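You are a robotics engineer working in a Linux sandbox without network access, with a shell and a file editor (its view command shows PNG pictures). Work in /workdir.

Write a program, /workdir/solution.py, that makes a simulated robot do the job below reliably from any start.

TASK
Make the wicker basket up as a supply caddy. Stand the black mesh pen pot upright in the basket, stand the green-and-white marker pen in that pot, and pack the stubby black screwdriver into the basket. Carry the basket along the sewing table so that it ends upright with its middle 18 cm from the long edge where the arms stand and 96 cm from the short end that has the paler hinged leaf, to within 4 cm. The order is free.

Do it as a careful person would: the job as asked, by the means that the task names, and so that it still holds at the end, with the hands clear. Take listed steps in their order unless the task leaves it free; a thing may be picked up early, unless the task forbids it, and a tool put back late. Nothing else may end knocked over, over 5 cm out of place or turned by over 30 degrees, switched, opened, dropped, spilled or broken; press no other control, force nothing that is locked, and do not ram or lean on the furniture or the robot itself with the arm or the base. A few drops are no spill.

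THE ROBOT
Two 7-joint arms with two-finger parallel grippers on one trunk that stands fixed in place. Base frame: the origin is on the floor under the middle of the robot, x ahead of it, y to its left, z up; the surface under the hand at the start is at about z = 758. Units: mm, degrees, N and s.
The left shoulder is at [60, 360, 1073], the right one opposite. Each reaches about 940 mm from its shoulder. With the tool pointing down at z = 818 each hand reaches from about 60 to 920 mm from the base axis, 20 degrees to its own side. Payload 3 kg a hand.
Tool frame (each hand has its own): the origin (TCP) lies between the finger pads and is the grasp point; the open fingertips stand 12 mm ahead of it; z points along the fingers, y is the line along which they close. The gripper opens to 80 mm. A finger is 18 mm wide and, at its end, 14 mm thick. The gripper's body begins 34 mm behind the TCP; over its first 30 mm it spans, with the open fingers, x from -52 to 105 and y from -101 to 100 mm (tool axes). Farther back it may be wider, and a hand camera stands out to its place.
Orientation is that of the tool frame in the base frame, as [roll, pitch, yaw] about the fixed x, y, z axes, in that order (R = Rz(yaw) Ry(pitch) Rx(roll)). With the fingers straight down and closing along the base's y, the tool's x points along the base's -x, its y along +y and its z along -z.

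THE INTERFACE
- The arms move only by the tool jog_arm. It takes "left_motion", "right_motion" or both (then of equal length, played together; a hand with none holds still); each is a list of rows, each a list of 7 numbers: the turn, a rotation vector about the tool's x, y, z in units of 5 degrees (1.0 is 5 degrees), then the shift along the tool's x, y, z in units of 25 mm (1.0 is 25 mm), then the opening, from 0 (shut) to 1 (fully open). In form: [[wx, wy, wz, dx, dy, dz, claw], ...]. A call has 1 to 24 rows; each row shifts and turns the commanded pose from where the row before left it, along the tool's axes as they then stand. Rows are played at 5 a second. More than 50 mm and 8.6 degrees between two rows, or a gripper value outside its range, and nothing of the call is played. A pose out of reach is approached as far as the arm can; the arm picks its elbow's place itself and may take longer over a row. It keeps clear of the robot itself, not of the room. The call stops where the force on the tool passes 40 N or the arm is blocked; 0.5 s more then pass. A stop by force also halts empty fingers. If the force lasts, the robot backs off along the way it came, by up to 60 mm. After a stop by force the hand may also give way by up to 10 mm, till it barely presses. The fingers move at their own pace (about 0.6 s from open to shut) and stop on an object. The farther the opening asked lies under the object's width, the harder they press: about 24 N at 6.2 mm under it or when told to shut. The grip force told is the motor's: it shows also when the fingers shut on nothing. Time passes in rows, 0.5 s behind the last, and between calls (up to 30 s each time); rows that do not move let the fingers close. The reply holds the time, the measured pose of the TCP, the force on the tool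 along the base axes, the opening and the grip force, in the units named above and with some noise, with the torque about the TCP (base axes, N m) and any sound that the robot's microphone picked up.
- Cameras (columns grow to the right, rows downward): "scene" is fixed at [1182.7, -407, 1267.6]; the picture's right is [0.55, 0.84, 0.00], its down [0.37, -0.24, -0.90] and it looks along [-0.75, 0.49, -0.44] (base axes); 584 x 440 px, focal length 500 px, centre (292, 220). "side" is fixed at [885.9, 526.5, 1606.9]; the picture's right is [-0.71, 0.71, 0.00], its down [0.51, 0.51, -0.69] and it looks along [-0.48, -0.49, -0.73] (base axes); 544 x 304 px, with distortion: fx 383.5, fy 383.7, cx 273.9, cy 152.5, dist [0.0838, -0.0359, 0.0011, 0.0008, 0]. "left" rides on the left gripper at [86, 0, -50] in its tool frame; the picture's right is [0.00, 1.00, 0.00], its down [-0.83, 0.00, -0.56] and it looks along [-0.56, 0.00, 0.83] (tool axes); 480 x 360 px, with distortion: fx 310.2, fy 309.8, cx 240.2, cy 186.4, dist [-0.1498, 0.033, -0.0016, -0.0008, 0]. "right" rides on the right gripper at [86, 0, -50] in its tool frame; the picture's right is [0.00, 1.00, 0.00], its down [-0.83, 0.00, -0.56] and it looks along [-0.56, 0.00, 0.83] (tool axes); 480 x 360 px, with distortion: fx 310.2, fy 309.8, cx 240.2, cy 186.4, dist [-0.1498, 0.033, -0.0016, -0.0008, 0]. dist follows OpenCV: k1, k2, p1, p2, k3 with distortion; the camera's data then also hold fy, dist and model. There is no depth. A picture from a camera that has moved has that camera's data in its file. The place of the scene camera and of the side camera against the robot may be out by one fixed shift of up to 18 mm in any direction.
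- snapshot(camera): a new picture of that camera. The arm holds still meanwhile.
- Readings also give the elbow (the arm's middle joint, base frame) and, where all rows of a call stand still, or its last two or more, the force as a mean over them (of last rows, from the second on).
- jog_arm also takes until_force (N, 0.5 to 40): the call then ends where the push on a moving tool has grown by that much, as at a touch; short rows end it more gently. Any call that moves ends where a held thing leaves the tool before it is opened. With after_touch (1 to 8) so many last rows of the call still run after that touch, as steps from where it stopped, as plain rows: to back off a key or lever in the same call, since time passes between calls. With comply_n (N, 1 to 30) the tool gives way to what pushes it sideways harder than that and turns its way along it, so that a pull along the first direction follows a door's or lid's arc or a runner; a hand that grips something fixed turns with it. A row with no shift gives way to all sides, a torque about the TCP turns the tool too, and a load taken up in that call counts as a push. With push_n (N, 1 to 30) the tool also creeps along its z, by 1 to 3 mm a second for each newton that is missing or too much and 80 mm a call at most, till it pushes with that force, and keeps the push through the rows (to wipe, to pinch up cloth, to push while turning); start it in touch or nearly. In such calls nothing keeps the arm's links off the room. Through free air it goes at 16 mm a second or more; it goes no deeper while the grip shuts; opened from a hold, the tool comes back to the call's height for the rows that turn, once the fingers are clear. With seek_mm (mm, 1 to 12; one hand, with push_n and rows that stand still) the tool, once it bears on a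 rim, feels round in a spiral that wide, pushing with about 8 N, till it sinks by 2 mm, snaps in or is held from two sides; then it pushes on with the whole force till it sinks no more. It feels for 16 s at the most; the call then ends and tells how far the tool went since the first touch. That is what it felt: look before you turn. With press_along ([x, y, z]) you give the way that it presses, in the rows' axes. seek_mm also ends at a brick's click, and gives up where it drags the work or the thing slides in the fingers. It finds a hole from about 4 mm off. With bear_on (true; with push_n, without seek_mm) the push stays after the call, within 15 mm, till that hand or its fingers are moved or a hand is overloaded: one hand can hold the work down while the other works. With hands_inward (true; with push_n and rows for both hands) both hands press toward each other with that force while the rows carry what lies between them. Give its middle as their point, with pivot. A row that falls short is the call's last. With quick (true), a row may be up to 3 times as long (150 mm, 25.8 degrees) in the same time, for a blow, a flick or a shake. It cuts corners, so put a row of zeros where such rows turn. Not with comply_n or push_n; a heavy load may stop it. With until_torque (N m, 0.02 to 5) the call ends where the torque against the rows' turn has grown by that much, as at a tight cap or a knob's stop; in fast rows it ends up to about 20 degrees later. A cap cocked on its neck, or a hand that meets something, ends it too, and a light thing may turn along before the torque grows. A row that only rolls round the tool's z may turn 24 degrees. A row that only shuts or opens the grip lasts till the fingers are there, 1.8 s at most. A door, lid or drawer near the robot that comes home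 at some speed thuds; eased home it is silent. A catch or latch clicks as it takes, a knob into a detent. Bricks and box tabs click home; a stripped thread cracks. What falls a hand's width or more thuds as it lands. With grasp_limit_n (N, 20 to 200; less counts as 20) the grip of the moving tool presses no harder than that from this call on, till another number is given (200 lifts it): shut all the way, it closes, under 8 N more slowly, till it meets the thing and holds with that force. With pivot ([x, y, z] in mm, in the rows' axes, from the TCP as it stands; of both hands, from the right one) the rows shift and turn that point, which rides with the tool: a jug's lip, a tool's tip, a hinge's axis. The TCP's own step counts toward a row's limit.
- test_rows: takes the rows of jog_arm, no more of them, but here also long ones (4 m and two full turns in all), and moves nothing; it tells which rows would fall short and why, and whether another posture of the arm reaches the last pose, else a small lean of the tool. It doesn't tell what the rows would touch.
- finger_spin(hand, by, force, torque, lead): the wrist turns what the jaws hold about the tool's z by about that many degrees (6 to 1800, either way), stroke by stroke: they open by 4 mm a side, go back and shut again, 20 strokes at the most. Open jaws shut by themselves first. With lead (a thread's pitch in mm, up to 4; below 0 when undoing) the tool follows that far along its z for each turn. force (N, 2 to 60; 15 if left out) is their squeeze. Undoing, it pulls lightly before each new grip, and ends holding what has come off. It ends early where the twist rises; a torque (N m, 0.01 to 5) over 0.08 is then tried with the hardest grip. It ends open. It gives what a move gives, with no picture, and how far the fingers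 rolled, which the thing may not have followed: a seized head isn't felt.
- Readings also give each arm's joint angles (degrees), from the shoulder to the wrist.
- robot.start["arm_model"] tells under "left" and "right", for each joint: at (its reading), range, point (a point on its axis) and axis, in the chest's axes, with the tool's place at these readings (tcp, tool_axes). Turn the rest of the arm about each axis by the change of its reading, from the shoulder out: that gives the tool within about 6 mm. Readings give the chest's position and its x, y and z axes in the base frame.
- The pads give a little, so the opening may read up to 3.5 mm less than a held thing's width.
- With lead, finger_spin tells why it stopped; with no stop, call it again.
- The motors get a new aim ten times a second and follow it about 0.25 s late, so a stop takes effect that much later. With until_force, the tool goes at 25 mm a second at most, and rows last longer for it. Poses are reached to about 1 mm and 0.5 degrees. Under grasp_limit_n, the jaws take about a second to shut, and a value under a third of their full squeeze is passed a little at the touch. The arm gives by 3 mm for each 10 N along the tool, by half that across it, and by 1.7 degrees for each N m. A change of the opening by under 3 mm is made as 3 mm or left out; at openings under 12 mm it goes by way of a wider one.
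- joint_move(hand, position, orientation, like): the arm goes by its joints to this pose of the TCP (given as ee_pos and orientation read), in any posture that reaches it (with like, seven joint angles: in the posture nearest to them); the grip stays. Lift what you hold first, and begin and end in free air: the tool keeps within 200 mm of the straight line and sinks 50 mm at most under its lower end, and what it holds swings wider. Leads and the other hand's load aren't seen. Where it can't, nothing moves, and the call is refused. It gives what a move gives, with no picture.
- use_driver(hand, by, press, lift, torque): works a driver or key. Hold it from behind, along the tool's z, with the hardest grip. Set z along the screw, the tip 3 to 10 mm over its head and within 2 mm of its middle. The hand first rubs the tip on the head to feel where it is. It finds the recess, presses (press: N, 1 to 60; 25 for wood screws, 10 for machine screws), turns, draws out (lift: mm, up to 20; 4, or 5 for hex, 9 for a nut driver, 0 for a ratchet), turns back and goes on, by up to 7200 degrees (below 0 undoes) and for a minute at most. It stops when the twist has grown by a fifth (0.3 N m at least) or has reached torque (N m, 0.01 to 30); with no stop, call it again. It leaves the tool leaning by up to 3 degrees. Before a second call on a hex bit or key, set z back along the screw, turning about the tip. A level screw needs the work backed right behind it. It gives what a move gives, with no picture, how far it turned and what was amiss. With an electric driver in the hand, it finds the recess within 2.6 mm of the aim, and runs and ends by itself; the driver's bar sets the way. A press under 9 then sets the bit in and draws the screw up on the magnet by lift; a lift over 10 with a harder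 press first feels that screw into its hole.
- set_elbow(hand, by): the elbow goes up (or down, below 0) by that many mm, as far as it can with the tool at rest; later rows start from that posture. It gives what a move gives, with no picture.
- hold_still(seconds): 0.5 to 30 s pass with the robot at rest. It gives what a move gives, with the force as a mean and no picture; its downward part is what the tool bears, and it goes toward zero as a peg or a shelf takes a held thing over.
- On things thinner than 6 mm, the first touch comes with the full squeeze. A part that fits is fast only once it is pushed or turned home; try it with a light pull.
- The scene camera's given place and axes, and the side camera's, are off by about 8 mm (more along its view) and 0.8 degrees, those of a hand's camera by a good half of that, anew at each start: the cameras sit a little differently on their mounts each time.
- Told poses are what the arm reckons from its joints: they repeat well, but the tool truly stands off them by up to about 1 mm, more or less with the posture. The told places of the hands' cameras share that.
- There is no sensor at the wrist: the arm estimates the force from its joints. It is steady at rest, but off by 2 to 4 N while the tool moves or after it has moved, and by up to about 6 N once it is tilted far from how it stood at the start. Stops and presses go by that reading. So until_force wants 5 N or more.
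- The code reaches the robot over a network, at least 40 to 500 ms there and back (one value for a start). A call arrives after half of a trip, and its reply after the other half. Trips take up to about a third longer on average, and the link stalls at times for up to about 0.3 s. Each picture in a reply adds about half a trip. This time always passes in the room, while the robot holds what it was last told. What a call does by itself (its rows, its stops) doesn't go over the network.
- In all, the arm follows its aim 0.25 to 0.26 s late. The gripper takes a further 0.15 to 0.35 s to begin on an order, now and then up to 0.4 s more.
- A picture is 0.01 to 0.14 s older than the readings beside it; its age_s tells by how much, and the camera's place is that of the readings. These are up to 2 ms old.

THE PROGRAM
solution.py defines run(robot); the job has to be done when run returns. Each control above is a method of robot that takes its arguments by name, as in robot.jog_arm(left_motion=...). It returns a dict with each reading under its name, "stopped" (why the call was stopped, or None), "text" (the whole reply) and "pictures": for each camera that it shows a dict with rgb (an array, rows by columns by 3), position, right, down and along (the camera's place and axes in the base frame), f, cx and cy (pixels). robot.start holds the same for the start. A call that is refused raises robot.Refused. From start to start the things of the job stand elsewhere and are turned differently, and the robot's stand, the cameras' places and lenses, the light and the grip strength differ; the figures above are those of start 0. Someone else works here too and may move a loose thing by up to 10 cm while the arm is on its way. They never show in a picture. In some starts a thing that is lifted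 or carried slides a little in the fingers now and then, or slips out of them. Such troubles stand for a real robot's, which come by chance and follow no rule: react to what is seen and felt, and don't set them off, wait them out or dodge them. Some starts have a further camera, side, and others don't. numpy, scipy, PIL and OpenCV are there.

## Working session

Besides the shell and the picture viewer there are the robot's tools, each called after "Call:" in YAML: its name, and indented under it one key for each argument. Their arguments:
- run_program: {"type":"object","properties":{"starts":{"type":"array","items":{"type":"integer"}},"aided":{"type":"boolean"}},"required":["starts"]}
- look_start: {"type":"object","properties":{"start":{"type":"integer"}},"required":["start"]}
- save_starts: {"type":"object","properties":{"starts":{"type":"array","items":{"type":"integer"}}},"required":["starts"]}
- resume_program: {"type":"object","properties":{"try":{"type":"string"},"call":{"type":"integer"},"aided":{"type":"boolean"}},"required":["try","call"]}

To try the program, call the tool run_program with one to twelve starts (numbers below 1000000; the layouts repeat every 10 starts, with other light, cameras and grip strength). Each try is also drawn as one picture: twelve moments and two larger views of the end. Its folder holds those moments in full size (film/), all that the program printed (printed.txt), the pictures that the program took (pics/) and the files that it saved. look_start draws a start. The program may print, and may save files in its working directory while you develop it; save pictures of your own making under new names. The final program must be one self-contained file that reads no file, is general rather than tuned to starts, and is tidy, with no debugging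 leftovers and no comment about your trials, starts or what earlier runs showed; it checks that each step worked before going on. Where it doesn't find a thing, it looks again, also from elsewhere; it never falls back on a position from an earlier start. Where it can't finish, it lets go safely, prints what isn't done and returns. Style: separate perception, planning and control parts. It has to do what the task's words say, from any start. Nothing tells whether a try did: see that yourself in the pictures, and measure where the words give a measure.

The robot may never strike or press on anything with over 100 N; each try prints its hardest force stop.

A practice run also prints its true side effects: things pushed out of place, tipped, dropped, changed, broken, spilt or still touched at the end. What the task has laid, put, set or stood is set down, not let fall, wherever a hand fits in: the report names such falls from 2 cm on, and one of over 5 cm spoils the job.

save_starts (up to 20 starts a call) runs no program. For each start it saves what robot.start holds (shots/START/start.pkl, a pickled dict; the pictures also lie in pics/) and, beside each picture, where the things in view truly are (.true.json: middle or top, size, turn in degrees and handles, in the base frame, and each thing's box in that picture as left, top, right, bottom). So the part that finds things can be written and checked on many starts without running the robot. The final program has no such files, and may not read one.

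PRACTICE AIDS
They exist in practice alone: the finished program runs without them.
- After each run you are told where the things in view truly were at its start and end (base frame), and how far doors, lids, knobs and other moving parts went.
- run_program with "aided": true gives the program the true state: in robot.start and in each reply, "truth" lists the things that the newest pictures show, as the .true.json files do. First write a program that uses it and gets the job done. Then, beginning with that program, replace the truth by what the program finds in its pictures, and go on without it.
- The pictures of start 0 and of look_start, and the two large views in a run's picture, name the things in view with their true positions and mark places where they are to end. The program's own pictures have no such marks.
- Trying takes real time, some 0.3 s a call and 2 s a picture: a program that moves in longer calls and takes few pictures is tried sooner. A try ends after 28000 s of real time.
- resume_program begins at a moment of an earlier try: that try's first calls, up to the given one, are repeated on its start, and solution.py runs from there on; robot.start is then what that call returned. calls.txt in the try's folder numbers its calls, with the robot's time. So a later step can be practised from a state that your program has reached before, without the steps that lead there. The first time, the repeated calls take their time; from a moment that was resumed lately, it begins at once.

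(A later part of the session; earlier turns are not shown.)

```bash
cd /workdir; cat dev/src/20_planning.py
```

```text
# ======================================================================================
# Planning: many hand poses are tried against a model of the scene and ranked by the room they leave
# ======================================================================================

ROOM_NEEDED, ROOM_AMPLE = 5.0, 22.0
GROUND_CREDIT = 20.0           # heights are known far better than places, so a hand may pass nearer the table
OPENING = {DRIVER: 64.0, POT: 40.0, MARKER: 48.0, BASKET: 44.0}        # on the way to a thing
RELEASE = {DRIVER: 52.0, POT: 28.0, MARKER: 40.0, BASKET: 40.0}
POT_GRIP_DEPTH, MARKER_GRIP_AT, RIM_GRIP_Z, RIM_GRIP_AT = 18.0, 47.0, TABLE_Z + 82.0, np.array([154.5, 104.5])
WALL_FLARE = 8.0
DRIVER_OFF_MIDDLE = 26.0       # as far along the basket as a hand fits in; the pot takes the other half
HEADINGS = np.arange(-60.0, 480.0, 15.0)


@dataclass(frozen=True, eq=False)
class Scene:
    table: Table
    things: dict

    def plus(self, *things):
        return replace(self, things={**self.things, **{thing.kind: thing for thing in things}})

    def minus(self, *kinds):
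        return replace(self, things={kind: thing for kind, thing in self.things.items() if kind not in kinds})

    def contents(self):
        """The things that are in the basket."""
        basket = self.things[BASKET]
        return [thing for kind, thing in self.things.items() if kind != BASKET and basket.covers(thing.origin)]

    def with_basket_at(self, basket):
        """The scene after the basket has gone there with all that is in it."""
        before, after = (np.r_[place.origin, heading_of(place.axis), 0, 0] for place in (self.things[BASKET], basket))
        return self.plus(basket, *(thing.seen_from(before).carried_to(after) for thing in self.contents()))

    def distance(self, points):
        return np.min([self.table.machine_distance(points)] + [thing.distance(points) for thing in self.things.values()], axis=0)

    def room_for_hand(self, poses, opening, touched=None):
        """Least distance of the hand from everything; its fingers may be at the touched thing."""
        spheres = hand_spheres(opening)
        centres = placed_spheres(spheres, poses)
        gaps = np.minimum(self.minus(touched).distance(centres),
                          centres[..., 2] - support_height(centres, self.things[BASKET]) + GROUND_CREDIT)
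        if touched in self.things:
            gaps = np.minimum(gaps, np.where(is_finger(spheres), np.inf, self.things[touched].distance(centres) + 8))
        return (gaps - spheres[:, 3]).min(axis=-1)

    def room_for_load(self, poses, load):
        spheres = load.spheres()
        return (self.distance(placed_spheres(spheres, poses)) - spheres[:, 3]).min(axis=-1)


@dataclass(frozen=True, eq=False)
class Option:
    """A pose for a hand, and the way along which it leaves that pose."""
    hand: str
    pose: np.ndarray
    merit: float
    way_out: np.ndarray

    def backed_off(self, distance):
        return shifted(self.pose, self.way_out * distance)


def reach_margin(hand, poses):
    """Roughly how far the arm is from its full stretch (mm) or its wrist from its stop (degrees)."""
    pointing = tool_axes(poses)[..., 2]
    flange = poses[..., :3] - WRIST_BEHIND * pointing - SHOULDER[hand]
    sideways = flange - (flange * pointing).sum(axis=-1, keepdims=True) * pointing
    stretch = length(flange - WRIST_OFFSET * normalised(sideways))
    twist = np.abs(poses[..., 3] - heading_of(flange) - (180 - 45 * SIDE[hand]))
    return np.min([ARM_STRETCH - stretch, stretch - ARM_FOLDED, WRIST_TWIST - twist], axis=0)


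def ease(hand, poses):
    """Zero for a posture well within the arm's range, and the lower the nearer it is to a limit."""
    return 0.25 * np.minimum(reach_margin(hand, poses) - 45, 0)


def ranked(hand, poses, room, liking, ways_out=UP):
    """The poses that have room and are in reach, the best first."""
    merit = np.minimum(room, ROOM_AMPLE) + ease(hand, poses) + liking
    usable = (room > ROOM_NEEDED) & (reach_margin(hand, poses) > 0)
    ways_out = np.broadcast_to(ways_out, (len(poses), 3))
    return [Option(hand, poses[i], merit[i], ways_out[i]) for i in np.argsort(-merit) if usable[i]]


def best_first(options):
    return sorted(options, key=lambda option: -option.merit)


def most_like(options, earlier):
    """The option that is the earlier one but for a small correction, or None."""
    near = [option for option in options if length(option.pose[:3] - earlier.pose[:3]) < 25
            and abs(option.pose[3] - earlier.pose[3]) < 15 and option.pose[4] == earlier.pose[4]]
    return min(near, key=lambda option: length(option.pose - earlier.pose), default=None)


def arm_gap(hand, poses, other_spheres):
    """Distance of the hand and its wrist, at each pose, from the other arm."""
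    points = placed_spheres(grid([0], [0], [-50, -130, -WRIST_BEHIND]), poses)
    return (length(points[..., None, :] - other_spheres[:, :3]) - other_spheres[:, 3]).min(axis=(-1, -2)) - 110


def posed(points, headings, pitches, rolls=0.0):
    poses = np.zeros((len(headings), 6))
    poses[:, :3], poses[:, 3], poses[:, 4], poses[:, 5] = points, headings, pitches, rolls
    return poses


def holding(load, points, headings, pitches):
    """Poses that bring the origin of what the hand holds to the points."""
    poses = posed(points, headings, pitches)
    return shifted(poses, -tool_axes(poses) @ load.origin)


def plan_look(scene, hand, point, distance, near_heading=180.0):
    """Poses from which the hand's camera has the point in the clear part of its picture."""
    headings, pitches = grid(HEADINGS, CAMERA_TILT + np.arange(-32, 9, 8)).T
    poses = posed(point, headings, pitches)
    sight = np.radians(CAMERA_TILT - 6)
    poses = shifted(poses, -tool_axes(poses) @ (CAMERA_AT + distance * np.array([-np.sin(sight), 0, np.cos(sight)])))
    liking = -0.5 * np.abs(pitches - CAMERA_TILT + 6) - 0.04 * np.abs(headings - near_heading)
    return ranked(hand, poses, scene.room_for_hand(poses, FULL_OPENING) - 25, liking)


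def plan_watch(scene, hand):
    """Poses on the hand's own side from which its camera sees into the basket, past the other hand."""
    bearings, elevations, pitches = grid(np.arange(60, 131, 10) * SIDE[hand], [42, 48], [-20, -10, 0]).T
    slant = unit(bearings) * np.cos(np.radians(elevations))[:, None] + UP * np.sin(np.radians(elevations))[:, None]
    poses = posed(scene.things[BASKET].origin + UP * 50 + 480 * slant, bearings % 360, pitches)
    poses = shifted(poses, -tool_axes(poses) @ CAMERA_AT)
    liking = -0.1 * np.abs(np.abs(bearings) - 100) - 0.3 * np.abs(pitches + 90 - CAMERA_TILT - elevations - 5)
    return ranked(hand, poses, scene.room_for_hand(poses, FULL_OPENING) - 25, liking)


def grasp_candidates(thing, ground):
    """Poses at which the fingers would hold the thing well, and how much each is liked."""
    if thing.kind == POT and thing.upright:
        headings, sides, pitches = grid(HEADINGS, [-90, 90], [-15, 0, 15]).T
        points = thing.origin + unit(headings + sides) * (POT_RADIUS - POT_WALL / 2) + UP * (POT_HEIGHT - POT_GRIP_DEPTH)
        return posed(points, headings, pitches), -0.2 * np.abs(pitches) - 0.02 * np.abs(headings - 180)
    pitches = {DRIVER: [-15, 0, 10, 20], MARKER: [0, 15, 25, 32, 37], POT: [0]}[thing.kind]
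    headings, pitches = grid(heading_of(thing.axis) + np.arange(-180, 721, 180), pitches).T
    if thing.kind == MARKER:
        points, liking = thing.origin - unit(headings) * MARKER_GRIP_AT, 0.6 * pitches
    else:
        points, liking = np.tile(thing.origin + 3 * thing.axis, (len(headings), 1)), np.zeros(len(headings))
    finger_drop = 12 * np.cos(np.radians(pitches)) + 9 * np.abs(np.sin(np.radians(pitches)))
    points[:, 2] = np.maximum(points[:, 2], ground + finger_drop + 2.5)
    return posed(points, headings, pitches), liking


def plan_grasp(scene, kind, hands=HANDS):
    """Ways to take the thing; one for the screwdriver also has to fit into the basket."""
    thing = scene.things[kind]
    poses, liking = grasp_candidates(thing, support_height(thing.origin, scene.things[BASKET]))
    room = scene.room_for_hand(poses, OPENING[kind], touched=kind)
    options = [option for hand in hands
               for option in ranked(hand, poses, room, liking - 0.02 * length(thing.origin - SHOULDER[hand]))]
    if kind == DRIVER:
        places = [plan_packing(scene.minus(kind), option.hand, thing.seen_from(option.pose), option.pose[4]) for option in options]
        options = [replace(option, merit=option.merit + place[0].merit) for option, place in zip(options, places) if place]
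    return best_first(options)


def plan_packing(scene, hand, load, pitch):
    """Ways to set the screwdriver or the pot on the basket's floor."""
    basket = scene.things[BASKET]
    if load.kind == DRIVER:
        along, across, headings = grid([-DRIVER_OFF_MIDDLE, 0, DRIVER_OFF_MIDDLE], np.arange(-40, 41, 8),
                                       heading_of(basket.axis) + np.arange(-90, 631, 180)).T
        height, liking = LYING_HEIGHT[DRIVER], 1.5 * np.abs(along)
    else:
        along, across, headings = grid(np.arange(-80, 81, 8), [-32, -16, 0, 16, 32], HEADINGS[::2]).T
        height, liking = 0.0, -0.35 * np.hypot(along, across) - 0.02 * np.abs(headings - 180)
    points = (basket.origin + np.outer(along, basket.axis) + np.outer(across, np.cross(UP, basket.axis))
              + UP * (BASKET_FLOOR + height))
    poses = holding(load, points, headings, pitch)
    room = np.minimum(scene.room_for_hand(poses, RELEASE[load.kind]), scene.room_for_load(poses, load))
    return ranked(hand, poses, room, liking - 0.02 * length(points - SHOULDER[hand]))


def hanging_slope(load):
    """The pitch of the hand at which a held marker is level."""
    outward = load.axis * np.sign(load.origin @ load.axis)
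    return np.degrees(np.arctan2(outward[2], outward[0]))


def plan_standing(scene, hand, load):
    """Ways to lower the marker into the pot, so that it comes to lean where no hand will have to be."""
    floor = scene.things[POT].origin + UP * POT_FLOOR
    depth, play = POT_HEIGHT - POT_FLOOR, POT_RADIUS - POT_WALL - CAP_RADIUS
    headings, leans = grid(HEADINGS, [8, 12, 16, 20]).T
    sway = depth / 2 * np.tan(np.radians(leans))
    feet = floor + unit(headings) * sway[:, None]
    rising = normalised(UP * depth - 2 * unit(headings) * sway[:, None])
    poses = holding(load, feet + rising * MARKER_HALF, headings, hanging_slope(load) - 90 + leans)
    room = np.minimum(scene.room_for_hand(poses, RELEASE[MARKER], touched=POT), play - sway + 3)

    def room_to_carry(heading):
        leaning = normalised(UP * depth - unit(heading) * (play + 12))
        later = scene.plus(Thing(MARKER, floor + unit(heading) * 12 + leaning * MARKER_HALF, leaning))
        carries = plan_carry(later, later.things[BASKET])
        return carries[0].merit if carries else -40.0

    prospects = {heading: room_to_carry(heading) for heading in set(headings % 360)}
    return ranked(hand, poses, room, [0.5 * prospects[heading % 360] for heading in headings], rising)


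def plan_putting_down(scene, hand, load, pitch, near):
    """Ways to set a held thing on a free part of the table."""
    from_edge, from_end, headings = grid([90, 140, 190], np.arange(200, TABLE_LENGTH - 200, 50), HEADINGS[::3]).T
    points = scene.table.place(from_edge, from_end) + UP * (0.0 if load.kind == POT else LYING_HEIGHT[load.kind])
    poses = holding(load, points, headings, pitch)
    room = np.minimum(scene.room_for_hand(poses, FULL_OPENING), scene.room_for_load(poses, load))
    free = scene.distance(points + UP * 40) - 130
    room[scene.things[BASKET].covers(points)] = 0
    return ranked(hand, poses, room, 0.5 * np.minimum(free, 0) - 0.03 * length(points - near) - 0.03 * np.abs(headings - 180))


def moved_with(poses, before, after):
    """Where tool poses go that ride with the basket from one place to another."""
    turn = wrapped(heading_of(after.axis) - heading_of(before.axis))
    poses = np.array(poses, float)
    poses[..., :3] = after.origin + (poses[..., :3] - before.origin) @ Rotation.from_euler("z", turn, degrees=True).as_matrix().T
    poses[..., 3] += turn
    return poses


def carry_routes(poses, before, after):
    """Waypoints in step for the two hands, so that they keep their distance while the basket turns."""
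    turn = wrapped(heading_of(after.axis) - heading_of(before.axis))
    count = int(max(length(after.origin - before.origin) / 8, abs(turn) / 1.5, 1)) + 1
    shares = (1 - np.cos(np.linspace(0, np.pi, count + 1)[1:])) / 2
    places = [replace(before, origin=before.origin + (after.origin - before.origin) * share,
                      axis=unit(heading_of(before.axis) + turn * share)) for share in shares]
    return {hand: [moved_with(pose, before, place) for place in places] for hand, pose in poses.items()}


@dataclass(frozen=True, eq=False)
class Carry:
    """Where each hand takes the basket's rim, and where the basket goes."""
    grips: dict
    target: Thing
    merit: float


def plan_carry(scene, target):
    """Ways to carry the basket there, with the hands on opposite points of its rim."""
    basket = scene.things[BASKET]
    arrived = scene.with_basket_at(target)
    frame = np.stack([basket.axis, np.cross(UP, basket.axis)])
    holds = ([((RIM_GRIP_AT[0], offset), 0, offset) for offset in (0, -25, 25, -50, 50)]
             + [((offset, RIM_GRIP_AT[1]), 90, 40 + abs(offset) / 4) for offset in (-70, 70, -95, 95)])
    carries = []
    for place, facing, awkward in holds:
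        offset, outward = np.array(place) @ frame, heading_of(basket.axis) + facing
        way = 1 if unit(outward)[1] > 0 else -1
        grips = {}
        for hand in HANDS:
            end = way * SIDE[hand]
            turns, laps = grid([-90, 90], [-360, 0, 360, 720]).T
            poses = posed(at_height(basket.origin + end * offset, RIM_GRIP_Z), outward + 90 - 90 * end + turns + laps,
                          0.0, np.sign(turns) * WALL_FLARE)
            later = moved_with(poses, basket, target)
            fitting = (reach_margin(hand, poses) > 0) & (reach_margin(hand, later) > 0)
            poses, later = poses[fitting], later[fitting]
            if len(poses):
                room = np.minimum(scene.room_for_hand(poses, OPENING[BASKET], touched=BASKET),
                                  arrived.room_for_hand(later, OPENING[BASKET], touched=BASKET))
                grips[hand] = ranked(hand, poses, room, ease(hand, later) - 0.01 * np.abs(poses[:, 3] - 180))
        if all(grips.get(hand) for hand in HANDS):
            best = {hand: grips[hand][0] for hand in HANDS}
            carries.append(Carry(best, target, min(option.merit for option in best.values()) - 0.1 * abs(awkward)))
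    return best_first(carries)


def plan_making_room(scene, kind):
    """The shortest carry of the basket after which a hand fits at the thing, or None."""
    basket = scene.things[BASKET]
    outside = [thing for thing in scene.things.values() if thing is not basket and thing not in scene.contents()]
    spheres = np.vstack([thing.spheres() for thing in outside])

    def gap(origin):
        return (box_distance(replace(basket, origin=origin).level_coordinates(spheres[:, :3]), BASKET_RIM) - spheres[:, 3]).min()

    shifts = at_height(grid(np.arange(-60, 61, 30), np.arange(-180, 181, 30)), 0.0)
    best = None
    for shift in shifts[np.argsort(length(shifts))][1:]:
        target = replace(basket, origin=basket.origin + shift)
        depth = np.abs(np.stack([target.axis, np.cross(UP, target.axis)]) @ scene.table.inward) @ BASKET_FOOT
        on_table = depth < scene.table.coordinates(target.origin)[0] < MACHINE_FROM - 100 - depth
        passes = min(gap(basket.origin + shift * part) for part in (0.25, 0.5, 0.75)) > min(gap(basket.origin), 15) - 2
        if not (on_table and passes and gap(target.origin) > 25):
            continue
        arrived = scene.with_basket_at(target)
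        grasps = plan_grasp(arrived, kind)
        carries = plan_carry(scene, target) if grasps else []
        if carries:
            room = arrived.room_for_hand(grasps[0].pose, OPENING[kind] + 30, touched=kind)
            merit = grasps[0].merit + min(room, ROOM_AMPLE) + carries[0].merit - 0.1 * length(shift)
            best = max(best or (merit, target), (merit, target), key=lambda entry: entry[0])


def plan_goal(scene, view):
    """The basket at its goal: square to the table, and a little aside where that keeps it off other things."""
    basket, table = scene.things[BASKET], scene.table
    heading = heading_of(basket.axis) - wrapped(heading_of(basket.axis) - heading_of(table.inward), 90)
    shifts = grid(*[np.arange(-16, 17, 4)] * 2)
    shifts = shifts[length(shifts) <= 17]
    middles = table.place(*(shifts + GOAL).T)
    around = grid(np.arange(-180, 181, 4), np.arange(-130, 131, 4))
    weights = ramp(box_distance(around, BASKET_FOOT), 22, 2)
    points = middles[:, None] + around @ np.stack([unit(heading), unit(heading + 90)])
    clutter = ramp(clutter_at(view, points), 0.5, 0.9) * (table.coordinates(points)[0] > 10)
    return Thing(BASKET, middles[(clutter @ weights + 0.6 * length(shifts)).argmin()], unit(heading))


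def interpolated(start, waypoints, step, turn):
    """Poses from the start through the waypoints, at most so far (mm) and so much turned (degrees) apart."""
    poses = [np.asarray(start, float)]
    for waypoint in waypoints:
        change = waypoint - poses[-1]
        count = int(np.ceil(max(length(change[:3]) / step, length(change[3:]) / turn, 1e-6)))
        poses.extend(np.linspace(poses[-1], waypoint, count + 1)[1:])
    return np.array(poses)


def plan_routes(scene, hand, start, end, load):
    """Lists of waypoints between two poses in free air, the lowest and most direct first."""
    def room(poses):
        gaps = scene.room_for_hand(poses, OPENING[load.kind] if load else FULL_OPENING)
        return np.minimum(gaps, scene.room_for_load(poses, load)) if load else gaps

    wanted = min(ROOM_AMPLE, room(np.array([start, end])).min() - 2)
    twist = abs(end[3] - start[3])
    routes = []
    for z in np.arange(min(start[2], end[2]), TABLE_Z + 380, 30):
        first, last = (np.r_[pose[:2], max(pose[2], z), pose[3:]] for pose in (start, end))
        middle = (first + last) / 2
        middle[:2] += (SHOULDER[hand][:2] + [430, -100 * SIDE[hand]] - middle[:2]) * min(twist / 300, 0.6)
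        middle[4:] *= 0.3
        for detour, waypoints in ((0, [first, last, end]), (40, [first, middle, last, end])):
            poses = interpolated(start, waypoints, 20, 10)
            strain = max(15 - reach_margin(hand, poses).min(), 0)
            routes.append((z + detour + 4 * strain + 100 * max(wanted - room(poses).min(), 0), waypoints))
    return [waypoints for _, waypoints in sorted(routes + [(np.inf, [end])], key=lambda route: route[0])]
```

```bash
cd /workdir; cat dev/src/30_control.py; cat dev/harness.py
```

```text
# ======================================================================================
# Control: poses become rows for the arms; the replies are checked
# ======================================================================================

TRAVEL_STEP, LOADED_STEP, FEELING_STEP, TOUCHING_STEP = 36.0, 24.0, 5.0, 2.5     # mm a row
TURN_STEP, MOST_ROWS = 7.0, 24
TOUCH_FORCE = 6.0
HELD_WIDTH = {DRIVER: (24.0, 42.0), POT: (1.2, 10.0), MARKER: (12.0, 23.0), BASKET: (3.0, 22.0)}


def rows_through(poses, opening):
    """The rows of jog_arm that lead through the poses."""
    axes = tool_axes(poses)
    turns = Rotation.from_matrix(np.swapaxes(axes[:-1], 1, 2) @ axes[1:]).as_rotvec(degrees=True)
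    shifts = np.einsum("nij,ni->nj", axes[:-1], np.diff(poses[:, :3], axis=0))
    return np.c_[turns / 5, shifts / 25, np.full(len(turns), opening / FULL_OPENING)].tolist()


class Rig:
    """The two arms with their grippers and cameras."""

    def __init__(self, robot):
        self.robot = robot
        self.readings = dict(robot.start)
        self.asked = {hand: FULL_OPENING for hand in HANDS}
        self.loads = {}        # hand -> what it holds, in its tool frame
        self.tints = {hand: wood_tint(robot.start["pictures"][hand]["rgb"]) for hand in HANDS}
        self.camera_shifts = {hand: [] for hand in HANDS}      # as found in each of its first pictures

    def pose(self, hand):
        """The measured pose; the last joint tells how many times the heading has gone round."""
        position = np.array(self.readings[f"{hand}_ee_pos"], float)
        roll, pitch, yaw = self.readings[f"{hand}_orientation"]
        about = heading_of(position - SHOULDER[hand]) + 180 - self.readings[f"{hand}_joint angles"][6]
        return np.r_[position, about + wrapped(yaw - about), -pitch, wrapped(roll - 180)]

    def opening(self, hand):
        return self.readings[f"{hand}_opening"]

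    def holds(self, hand, kind):
        narrowest, widest = HELD_WIDTH[kind]
        return self.asked[hand] == 0 and narrowest <= self.opening(hand) <= widest

    def spheres(self, hand):
        """Rows of centre and radius for the hand, its arm and its load, in the base frame."""
        riding = hand_spheres(self.opening(hand))
        if hand in self.loads and self.loads[hand].kind != BASKET:
            riding = np.vstack([riding, self.loads[hand].spheres()])
        centres = placed_spheres(riding, self.pose(hand))
        wrist = self.pose(hand)[:3] - WRIST_BEHIND * tool_axes(self.pose(hand))[:, 2]
        forearm = np.linspace(wrist, self.readings[f"{hand}_elbow"], 7)
        return np.vstack([np.c_[centres, riding[:, 3]], np.c_[forearm, np.full(len(forearm), 70.0)]])

    def view(self, hand, fresh=True):
        """A picture from the hand's camera, with the camera's place corrected and the robot masked out."""
        if fresh:
            self.readings.update(self.robot.snapshot(camera=hand))
        picture, pose, opening = self.readings["pictures"][hand], self.pose(hand), self.opening(hand)
        shifts = self.camera_shifts[hand]
        if len(shifts) < 5 and hand not in self.loads:
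            shifts.append(find_camera_shift(View(picture, self.tints[hand]), pose, opening))
        fingers = hand_spheres(opening)
        fingers = fingers[is_finger(fingers)]
        own = np.c_[placed_spheres(fingers, pose), fingers[:, 3] + 1]
        return View(picture, self.tints[hand], tool_axes(pose) @ np.median(shifts, axis=0),
                    np.vstack([own, self.spheres(OTHER[hand]) + [0, 0, 0, 8]]))

    def reaches(self, hand, waypoints):
        """Whether the robot itself expects the hand to get through the waypoints."""
        poses = interpolated(self.pose(hand), waypoints, 150, 40)
        picks = np.unique(np.linspace(0, len(poses) - 1, MOST_ROWS + 1).round().astype(int))
        try:
            verdict = self.robot.test_rows(**{f"{hand}_motion": rows_through(poses[picks], self.asked[hand])})
        except self.robot.Refused:
            return False
        return not any("fall short" in key for key in verdict)

    def play(self, rows, **options):
        """Play each hand's rows together; returns why they were stopped, or None."""
        count = max(len(sequence) for sequence in rows.values())
        padded = {hand: sequence + [[0.0] * 6 + sequence[-1][6:]] * (count - len(sequence)) for hand, sequence in rows.items()}
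        for first in range(0, count, MOST_ROWS):
            try:
                reply = self.robot.jog_arm(**{f"{hand}_motion": sequence[first:first + MOST_ROWS]
                                              for hand, sequence in padded.items()}, **options)
            except self.robot.Refused as refusal:
                raise Setback(f"a move was refused: {refusal}") from refusal
            self.readings.update(reply)
            if reply["stopped"]:
                return reply["stopped"]
        return None

    def follow(self, routes, step, **options):
        """Move the hands through their waypoints; returns why they were stopped, or None."""
        stopped = self.play({hand: rows_through(interpolated(self.pose(hand), waypoints, step, TURN_STEP), self.asked[hand])
                             for hand, waypoints in routes.items()}, **options)
        for hand, load in self.loads.items():
            if not self.holds(hand, load.kind):
                raise Setback(f"the {load.kind} has left the {hand} hand")
        return stopped

    def move(self, routes, step=None, **options):
        """Move through free air, and make sure that the hands have arrived."""
        step = step or (LOADED_STEP if any(hand in self.loads for hand in routes) else TRAVEL_STEP)
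        stopped = self.follow(routes, step, **options)
        if stopped:
            raise Setback(f"a move was stopped: {stopped}")
        for hand, waypoints in routes.items():
            miss = self.pose(hand) - waypoints[-1]
            if length(miss[:3]) > 10 or length(miss[3:]) > 5:
                raise Setback(f"the {hand} hand fell short of its aim")

    def creep(self, routes):
        """Move slowly near things, and give up at any touch."""
        self.move(routes, FEELING_STEP, until_force=TOUCH_FORCE + 2)

    def feel(self, routes):
        """Move gently until something is touched; returns whether it was."""
        return self.follow(routes, TOUCHING_STEP, until_force=TOUCH_FORCE) is not None

    def set_opening(self, hands, opening):
        for hand in hands:
            self.asked[hand] = opening
            self.loads.pop(hand, None)
        self.play({hand: [[0.0] * 6 + [opening / FULL_OPENING]] for hand in hands})

    def grip(self, hands, thing):
        """Shut the fingers on the thing and make sure that they hold something of its width."""
        self.set_opening(hands, 0.0)
        for hand in hands:
            if not self.holds(hand, thing.kind):
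                raise Setback(f"the {hand} hand has missed the {thing.kind}")
        self.loads.update({hand: thing.seen_from(self.pose(hand)) for hand in hands})
# ---------------- development harness (not part of the final program) ----------------
import pickle as _pickle, time as _time, traceback as _tb, builtins as _b, sys as _sys
np.set_printoptions(precision=1, suppress=True, linewidth=200)
_log = open('log.txt', 'w')
_S = {'truth': {}, 'n': 0, 't': 0.0, 'view': 0}
_NAMES = {BASKET: 'finished-work basket', POT: 'pen pot', MARKER: 'marker pen', DRIVER: 'stubby screwdriver'}
def _L(*a):
    _log.write(('%3d %5.1f ' % (_S['n'], _S['t'])) + ' '.join(map(str, a)) + '\n'); _log.flush()
def print(*a):
    _L('PRINT', *a); _b.print('[%d]' % _S['n'], *a)
def _take(r):
    t = r.get('truth')
    if t:
        for x in (t['things'] if isinstance(t, dict) else t): _S['truth'][x['name']] = x
    _S['t'] = r.get('time', _S['t'])
def _true(kind):
    t = _S['truth'].get(_NAMES[kind])
    return t and (np.array(t['handles'][0] if kind == DRIVER else t['centre']), t['yaw'], t['tilt'])
def _desc(th):
    o = th.origin + (th.axis * 49 if th.kind == POT else 0)
    s = '%s score %.2f at %s hd %.0f el %.0f' % (th.kind, th.score, o, heading_of(th.axis), np.degrees(np.arcsin(np.clip(th.axis[2], -1, 1))))
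    t = _true(th.kind)
    if t: s += ' ERR %s %.0f (tilt %s)' % ((o - t[0])[:2 if th.kind == BASKET else 3], 0 if th.kind == POT else wrapped(heading_of(th.axis) - t[1], 180), t[2])
    return s
class _Robot:
    def __init__(s, r): s._r = r; s.start = r.start; s.Refused = r.Refused; _take(r.start)
    def __getattr__(s, name):
        def call(**kw):
            _S['n'] += 1
            r = getattr(s._r, name)(**kw); _take(r)
            if name == 'test_rows':
                if r['text'] != 'every row is in reach': _L('test', r['text'][:200])
            elif name == 'jog_arm':
                for h in HANDS:
                    if h + '_motion' in kw:
                        _L(' jog', h, len(kw[h + '_motion']), 'uf' if 'until_force' in kw else '', r[h + '_ee_pos'], r[h + '_orientation'], 'F', r[h + '_contact_force'], 'o', r[h + '_opening'], 'q7', r[h + '_joint angles'][6], ('STOP ' + r['stopped']) if r['stopped'] else '')
                if _S['truth']: _L('   true', [(k[:3], *map(str, _true(k))) for k in _NAMES if _true(k)])
                for k in r:
                    if 'sound' in k or 'hear' in k: _L('SOUND', k, r[k])
            return r
        return call
def _wrap(name, show):
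    f = globals()[name]
    def g(*a, **k):
        t = _time.process_time(); r = f(*a, **k); _L(name, show(r, *a), '%.1fs' % (_time.process_time() - t)); return r
    globals()[name] = g
_wrap('find_thing', lambda r, v, *a: 'v%d ' % v._id + _desc(r))
_wrap('find_table', lambda r, *a: r and (r.corner, heading_of(r.inward), 'goal', r.place(*GOAL), _S['truth'].get('table front', {}).get('top')))
_wrap('find_held_marker', lambda r, v, pose, e: 'v%d slope %.0f (%.0f) o %s (%s) ' % (v._id, hanging_slope(r), hanging_slope(e), r.origin, e.origin) + _desc(r.carried_to(pose)))
_wrap('rim_in_place', lambda r, *a: r)
_wrap('plan_goal', lambda r, sc, *a: (r.origin, heading_of(r.axis), np.array(sc.table.coordinates(r.origin))))
_wrap('find_camera_shift', lambda r, *a: r)
_view = Rig.view
def _view2(s, hand, fresh=True):
    v = _view(s, hand, fresh); _S['view'] += 1; v._id = _S['view']
    p = dict(s.readings['pictures'][hand]); p['rgb'] = cv2.imencode('.png', p['rgb'])[1]
    with open('views.pkl', 'ab') as f:
        _pickle.dump(dict(id=v._id, call=_S['n'], hand=hand, picture=p, tint=s.tints[hand], shift=np.median(s.camera_shifts[hand], axis=0), truth=dict(_S['truth']), caller=_sys._getframe(1).f_code.co_name,
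                          readings={k: x for k, x in s.readings.items() if k.startswith(HANDS)}, loads={h: (l.kind, l.origin, l.axis) for h, l in s.loads.items()}), f)
    return v
Rig.view = _view2
for _m in ('pick_up', 'set_down', 'put_in', 'carry', 'locate', 'make_room', 'let_go', 'rest', 'watch', 'look_at', 'review'):
    def _mk(name, f):
        def g(s, *a):
            _L('>>', name, *[x if isinstance(x, (str, np.ndarray)) else x.pose if isinstance(x, Option) else x.origin if isinstance(x, Thing) else '' for x in a]); return f(s, *a)
        return g
    if hasattr(Job, _m): setattr(Job, _m, _mk(_m, getattr(Job, _m)))
_run = run
def run(robot):
    try: _run(_Robot(robot))
    except Exception:
        _L(_tb.format_exc()); raise
```

```bash
cd /workdir; cat dev/src/40_task.py
```

```text
# ======================================================================================
# The job: looking, and the steps that put perception, planning and control together
# ======================================================================================

SURVEY_SPOTS = [((560, 560), (560, -400)), ((540, 250), (540, -680)), ((480, 760), (560, -120))]   # left and right camera
SURVEY_Z, SURVEY_PITCH = 1250.0, 25.0
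RESTING = {hand: np.array([400.0, 560.0 * SIDE[hand], 1100.0, 180.0, 0.0, 0.0]) for hand in HANDS}
HOVERS = {DRIVER: (125.0, 50.0), MARKER: (125.0, 50.0), POT: (110.0, 50.0), BASKET: (150.0, 55.0)}
LOOK_DISTANCE = {BASKET: 420.0, POT: 330.0, DRIVER: 300.0, MARKER: 300.0}
NEARBY = 130.0                 # a thing is first looked for this far round its last place
SAME_PLACE = 20.0
CARRY_LIFT = 38.0
MOST_STEPS = 9


class Job:
    def __init__(self, robot):
        self.rig = Rig(robot)
        self.scene = None
        self.doubts = set()    # things that may no longer be where the scene has them

    # ---- Getting about ----

    def travel(self, hand, pose, onward=()):
        """Take the hand to the pose if it can get there and through the onward poses; returns whether it went."""
        start = self.rig.pose(hand)
        for route in plan_routes(self.scene, hand, start, pose, self.rig.loads.get(hand))[:3]:
            if arm_gap(hand, interpolated(start, [*route, *onward], 40, 20), self.rig.spheres(OTHER[hand])).min() < 30:
                self.rest(OTHER[hand])
            if self.rig.reaches(hand, [*route, *onward]):
                if hand not in self.rig.loads:
                    self.rig.asked[hand] = FULL_OPENING
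                self.rig.move({hand: route})
                return True
        return False

    def rest(self, hand):
        """Take the hand out of the way, to its own side."""
        start = self.rig.pose(hand)
        if length(start - RESTING[hand]) > 10:
            routes = plan_routes(self.scene, hand, start, RESTING[hand], self.rig.loads.get(hand))
            self.rig.move({hand: routes[0]})

    def approach(self, options, distance):
        """Go to that distance from the best option that is within reach, and return it."""
        for option in options[:12]:
            if self.travel(option.hand, option.backed_off(distance), [option.pose] if distance else []):
                return option
        raise Setback("no planned pose is within reach")

    def free_hands(self):
        return [hand for hand in HANDS if hand not in self.rig.loads]

    # ---- Looking ----

    def look_at(self, point, distance):
        """A view from above of the point, by a free hand."""
        options = [replace(option, merit=option.merit - 0.02 * length(option.pose[:3] - self.rig.pose(hand)[:3]))
                   for hand in self.free_hands()
                   for option in plan_look(self.scene, hand, point, distance, self.rig.pose(hand)[3])]
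        return self.rig.view(self.approach(best_first(options), 0).hand)

    def surveys(self):
        """Views of the whole table from high up, a few at a time."""
        for spots in SURVEY_SPOTS:
            routes = {}
            for hand in self.free_hands():
                pose = np.r_[spots[HANDS.index(hand)], SURVEY_Z, 180.0, SURVEY_PITCH, 0.0]
                start = self.rig.pose(hand)
                routes[hand] = [shifted(start, UP * max(1060 - start[2], 0)), shifted(pose, -tool_axes(pose) @ CAMERA_AT)]
            self.rig.follow(routes, TRAVEL_STEP)
            yield [self.rig.view(hand) for hand in routes]

    def get_bearings(self):
        """Find the table and the basket, and note where the small things seem to be."""
        views = [self.rig.view(hand, fresh=False) for hand in HANDS]
        for more in self.surveys():
            views += more
            table = find_table(views[2:])
            basket = table and max((find_basket(view, table.spots(20), ALL_ROUND) for view in views), key=sureness)
            if basket and sureness(basket) > 0:
                break
        else:
            raise Setback("the table's corner or the basket is nowhere to be seen")
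        self.scene = Scene(table, {BASKET: basket})
        self.doubts = {BASKET}
        for kind in (POT, DRIVER, MARKER):
            thing = max((find_thing(view, kind, table.spots(7), self.scene.things) for view in views), key=sureness)
            if sureness(thing) > 0:
                self.scene = self.scene.plus(thing)
            else:
                self.doubts.add(kind)

    def sight(self, view, kind, around=None):
        """Look for the thing in the view, near its last place; if it is there, put it into the scene."""
        if around is None and kind not in self.scene.things:
            return False
        known = self.scene.things.get(kind)
        thing = find_near(view, kind, known.origin if around is None else around, NEARBY, self.scene.things)
        if sureness(thing) <= 0:
            return False
        self.scene = self.scene.with_basket_at(thing) if kind == BASKET else self.scene.plus(thing)
        return True

    def locate(self, kind):
        """Find the thing close up: where it was, else anywhere on the table. Returns the view that shows it."""
        def hints():
            if kind in self.scene.things:
                yield self.scene.things[kind].origin, LOOK_DISTANCE[kind]
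                yield self.scene.things[kind].origin, LOOK_DISTANCE[kind] + 100
            if kind != BASKET:
                yield self.scene.things[BASKET].origin, LOOK_DISTANCE[BASKET]
            for views in self.surveys():
                guesses = [find_thing(view, kind, self.scene.table.spots(7), self.scene.things) for view in views]
                yield from ((guess.origin, LOOK_DISTANCE[kind]) for guess in sorted(guesses, key=sureness, reverse=True)
                            if sureness(guess) > -0.2)

        for point, distance in hints():
            view = self.look_at(at_height(point, TABLE_Z), distance)
            if self.sight(view, kind, point):
                return view
        self.scene = self.scene.minus(kind) if kind != BASKET else self.scene
        raise Setback(f"the {kind} is nowhere to be seen")

    def review(self):
        """Find again whatever may have moved."""
        view = None
        for kind in (BASKET, POT, DRIVER, MARKER):
            if kind in self.doubts:
                if not (view and self.sight(view, kind)):
                    view = self.locate(kind)
                self.doubts.discard(kind)

    def watch(self, hand):
        """Have the hand stand by with the basket in its camera's sight."""
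        options = plan_watch(self.scene, hand)
        if not any(length(option.pose - self.rig.pose(hand)) < 40 for option in options[:12]):
            self.approach(options, 0)

    def undisturbed(self, hand, kinds):
        """Whether the watching hand sees the things where the scene has them; if not, the scene follows."""
        view, before = self.rig.view(hand), self.scene
        for kind in kinds:
            if self.sight(view, kind) and displacement(before.things[kind], self.scene.things[kind]) > SAME_PLACE:
                return False
            self.scene = before
        return True

    # ---- Steps ----

    def pick_up(self, kind):
        """Take the thing, following it with the hand's camera on the way down. Returns the hand."""
        self.doubts.add(kind)
        high, low = HOVERS[kind]
        options = plan_grasp(self.scene, kind)
        self.watch(OTHER[options[0].hand])
        option = self.approach(options, high)
        hand = option.hand
        self.rig.set_opening([hand], OPENING[kind])
        for next_height in (low, 0.0):
            if not self.sight(self.rig.view(hand), kind):
                raise Setback(f"the {kind} is not where it was")
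            option = most_like(plan_grasp(self.scene, kind, [hand]), option)
            if not option:
                raise Setback(f"the {kind} has been moved")
            height = self.rig.pose(hand)[2] - option.pose[2]
            self.rig.creep({hand: [option.backed_off(height), option.backed_off(next_height)]})
        self.rig.grip([hand], self.scene.things[kind])
        self.scene = self.scene.minus(kind)
        width = self.rig.opening(hand)
        self.rig.creep({hand: [option.backed_off(25)]})
        if abs(self.rig.opening(hand) - width) > 2.5:
            self.set_down(option)
            raise Setback(f"the {kind} did not sit firmly in the fingers")
        self.rig.move({hand: [option.backed_off(high)]})
        return hand

    def set_down(self, option):
        """Lower the load the last of its way, till it rests; then let go and back off."""
        hand, load = option.hand, self.rig.loads[option.hand]
        self.rig.creep({hand: [option.backed_off(22)]})
        self.rig.feel({hand: [option.backed_off(-12)]})
        pose = self.rig.pose(hand)
        if (pose[:3] - option.pose[:3]) @ option.way_out > 17:
            raise Setback(f"the {load.kind} has met something on its way down")
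        self.scene = self.scene.plus(load.carried_to(option.pose))
        self.rig.set_opening([hand], RELEASE[load.kind])
        self.rig.creep({hand: [shifted(pose, UP * 45)]})
        self.rig.move({hand: [shifted(pose, UP * 125)]})

    def put_in(self, hand, plan, watched):
        """Bring the load to where the plan has it, while the other hand watches that the place stays put."""
        self.doubts.add(BASKET)
        self.watch(OTHER[hand])
        for _ in range(4):
            self.undisturbed(OTHER[hand], watched)
            option = self.approach(plan(), 125)
            if self.undisturbed(OTHER[hand], watched):
                self.rig.creep({hand: [option.backed_off(100)]})
                if self.undisturbed(OTHER[hand], watched):
                    return self.set_down(option)
                self.rig.move({hand: [option.backed_off(125)]})
        raise Setback("the basket does not keep still")

    def pack(self, kind):
        """Put the screwdriver or the pot into the basket."""
        hand = self.pick_up(kind)
        pitch = self.rig.pose(hand)[4]
        self.put_in(hand, lambda: plan_packing(self.scene, hand, self.rig.loads[hand], pitch), [BASKET])

    def stand_marker(self):
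        """Stand the marker in the pot."""
        hand = self.pick_up(MARKER)
        self.check_hold(hand)
        self.doubts.add(POT)
        self.put_in(hand, lambda: plan_standing(self.scene, hand, self.rig.loads[hand]), [BASKET, POT])

    def check_hold(self, hand):
        """See how the marker sits in the fingers."""
        held = find_held_marker(self.rig.view(hand), self.rig.pose(hand), self.rig.loads[hand])
        if held.score > SURE["held marker"]:
            self.rig.loads[hand] = held

    def carry(self, target):
        """Take the basket by its rim with both hands and set it down at the target."""
        self.doubts.update([BASKET], (thing.kind for thing in self.scene.contents()))
        carries = plan_carry(self.scene, target)
        if not carries:
            raise Setback("there is no room to take the basket by its rim")
        grips, planned_for = carries[0].grips, self.scene.things[BASKET]
        high, low = HOVERS[BASKET]
        for hand in HANDS:
            self.approach([grips[hand]], high)
        self.rig.set_opening(HANDS, OPENING[BASKET])
        for next_height in (low, 0.0):
            if not rim_in_place([self.rig.view(hand) for hand in HANDS], planned_for):
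                raise Setback("the basket is not where it was")
            self.rig.creep({hand: [grips[hand].backed_off(next_height)] for hand in HANDS})
        self.rig.grip(HANDS, planned_for)
        self.rig.move({hand: [shifted(self.rig.pose(hand), UP * CARRY_LIFT)] for hand in HANDS}, 6)
        self.rig.move(carry_routes({hand: self.rig.pose(hand) for hand in HANDS}, planned_for, target))
        self.scene = self.scene.with_basket_at(target)
        self.lower_basket()

    def lower_basket(self):
        """Lower each end of the basket till it stands, let go and back off."""
        def down(hands):
            return {hand: [np.r_[at_height(self.rig.pose(hand), RIM_GRIP_Z - 8), self.rig.pose(hand)[3:]]] for hand in hands}

        self.rig.feel(down(HANDS))
        for hand in HANDS:
            if self.rig.pose(hand)[2] > RIM_GRIP_Z + 4:
                self.rig.feel(down([hand]))
        self.rig.set_opening(HANDS, RELEASE[BASKET])
        self.rig.creep({hand: [shifted(self.rig.pose(hand), UP * 45)] for hand in HANDS})
        self.rig.move({hand: [shifted(self.rig.pose(hand), UP * 100)] for hand in HANDS})

    def deliver(self):
        """Carry the basket to its goal, after a look at what lies there."""
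        view = self.look_at(self.scene.table.place(GOAL[0] + 40, GOAL[1] + 60), 440)
        self.carry(plan_goal(self.scene, view))

    def make_room(self, kind):
        target = plan_making_room(self.scene, kind)
        if not target:
            raise Setback(f"no hand fits at the {kind}")
        self.carry(target)

    def let_go(self):
        """Set down whatever is still held, and lift the hands off the work."""
        for hand in HANDS:
            if hand in self.rig.loads and not self.rig.holds(hand, self.rig.loads[hand].kind):
                del self.rig.loads[hand]
        for hand in HANDS:
            pose = self.rig.pose(hand)
            if hand not in self.rig.loads and self.rig.asked[hand] == 0:
                self.rig.set_opening([hand], 44)
            if pose[2] < 920:
                self.rig.follow({hand: [shifted(pose, UP * (930 - pose[2]))]}, 12)

    # ---- The whole ----

    def undone(self):
        """What is still to be done, by the scene as it was last seen, in the order of doing it."""
        scene = self.scene
        packed = {thing.kind: thing for thing in scene.contents()}
        pot, marker = packed.get(POT), packed.get(MARKER)
        off_goal = length(np.array(scene.table.coordinates(scene.things[BASKET].origin)) - GOAL)
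        wanting = {DRIVER: DRIVER not in packed, POT: not (pot and pot.upright),
                   MARKER: not (pot and marker and marker.upright), BASKET: off_goal > GOAL_SLACK}
        return [kind for kind in wanting if wanting[kind]]

    def do_next_step(self):
        """Do the first thing that is still to be done; returns False if there is none."""
        if not self.scene:
            self.get_bearings()
        self.review()
        kind = next(iter(self.undone()), None)
        if kind == BASKET:
            self.deliver()
        elif kind and not plan_grasp(self.scene, kind):
            self.make_room(kind)
        elif kind == MARKER:
            self.stand_marker()
        elif kind:
            self.pack(kind)
        return kind is not None


def run(robot):
    job = Job(robot)
    for _ in range(MOST_STEPS):
        try:
            if not job.do_next_step():
                print("Done: the caddy is made up and stands at its place.")
                break
        except Setback as setback:
            print(f"Setback: {setback}.")
            job.let_go()
    for hand in HANDS:
        job.rest(hand)
```

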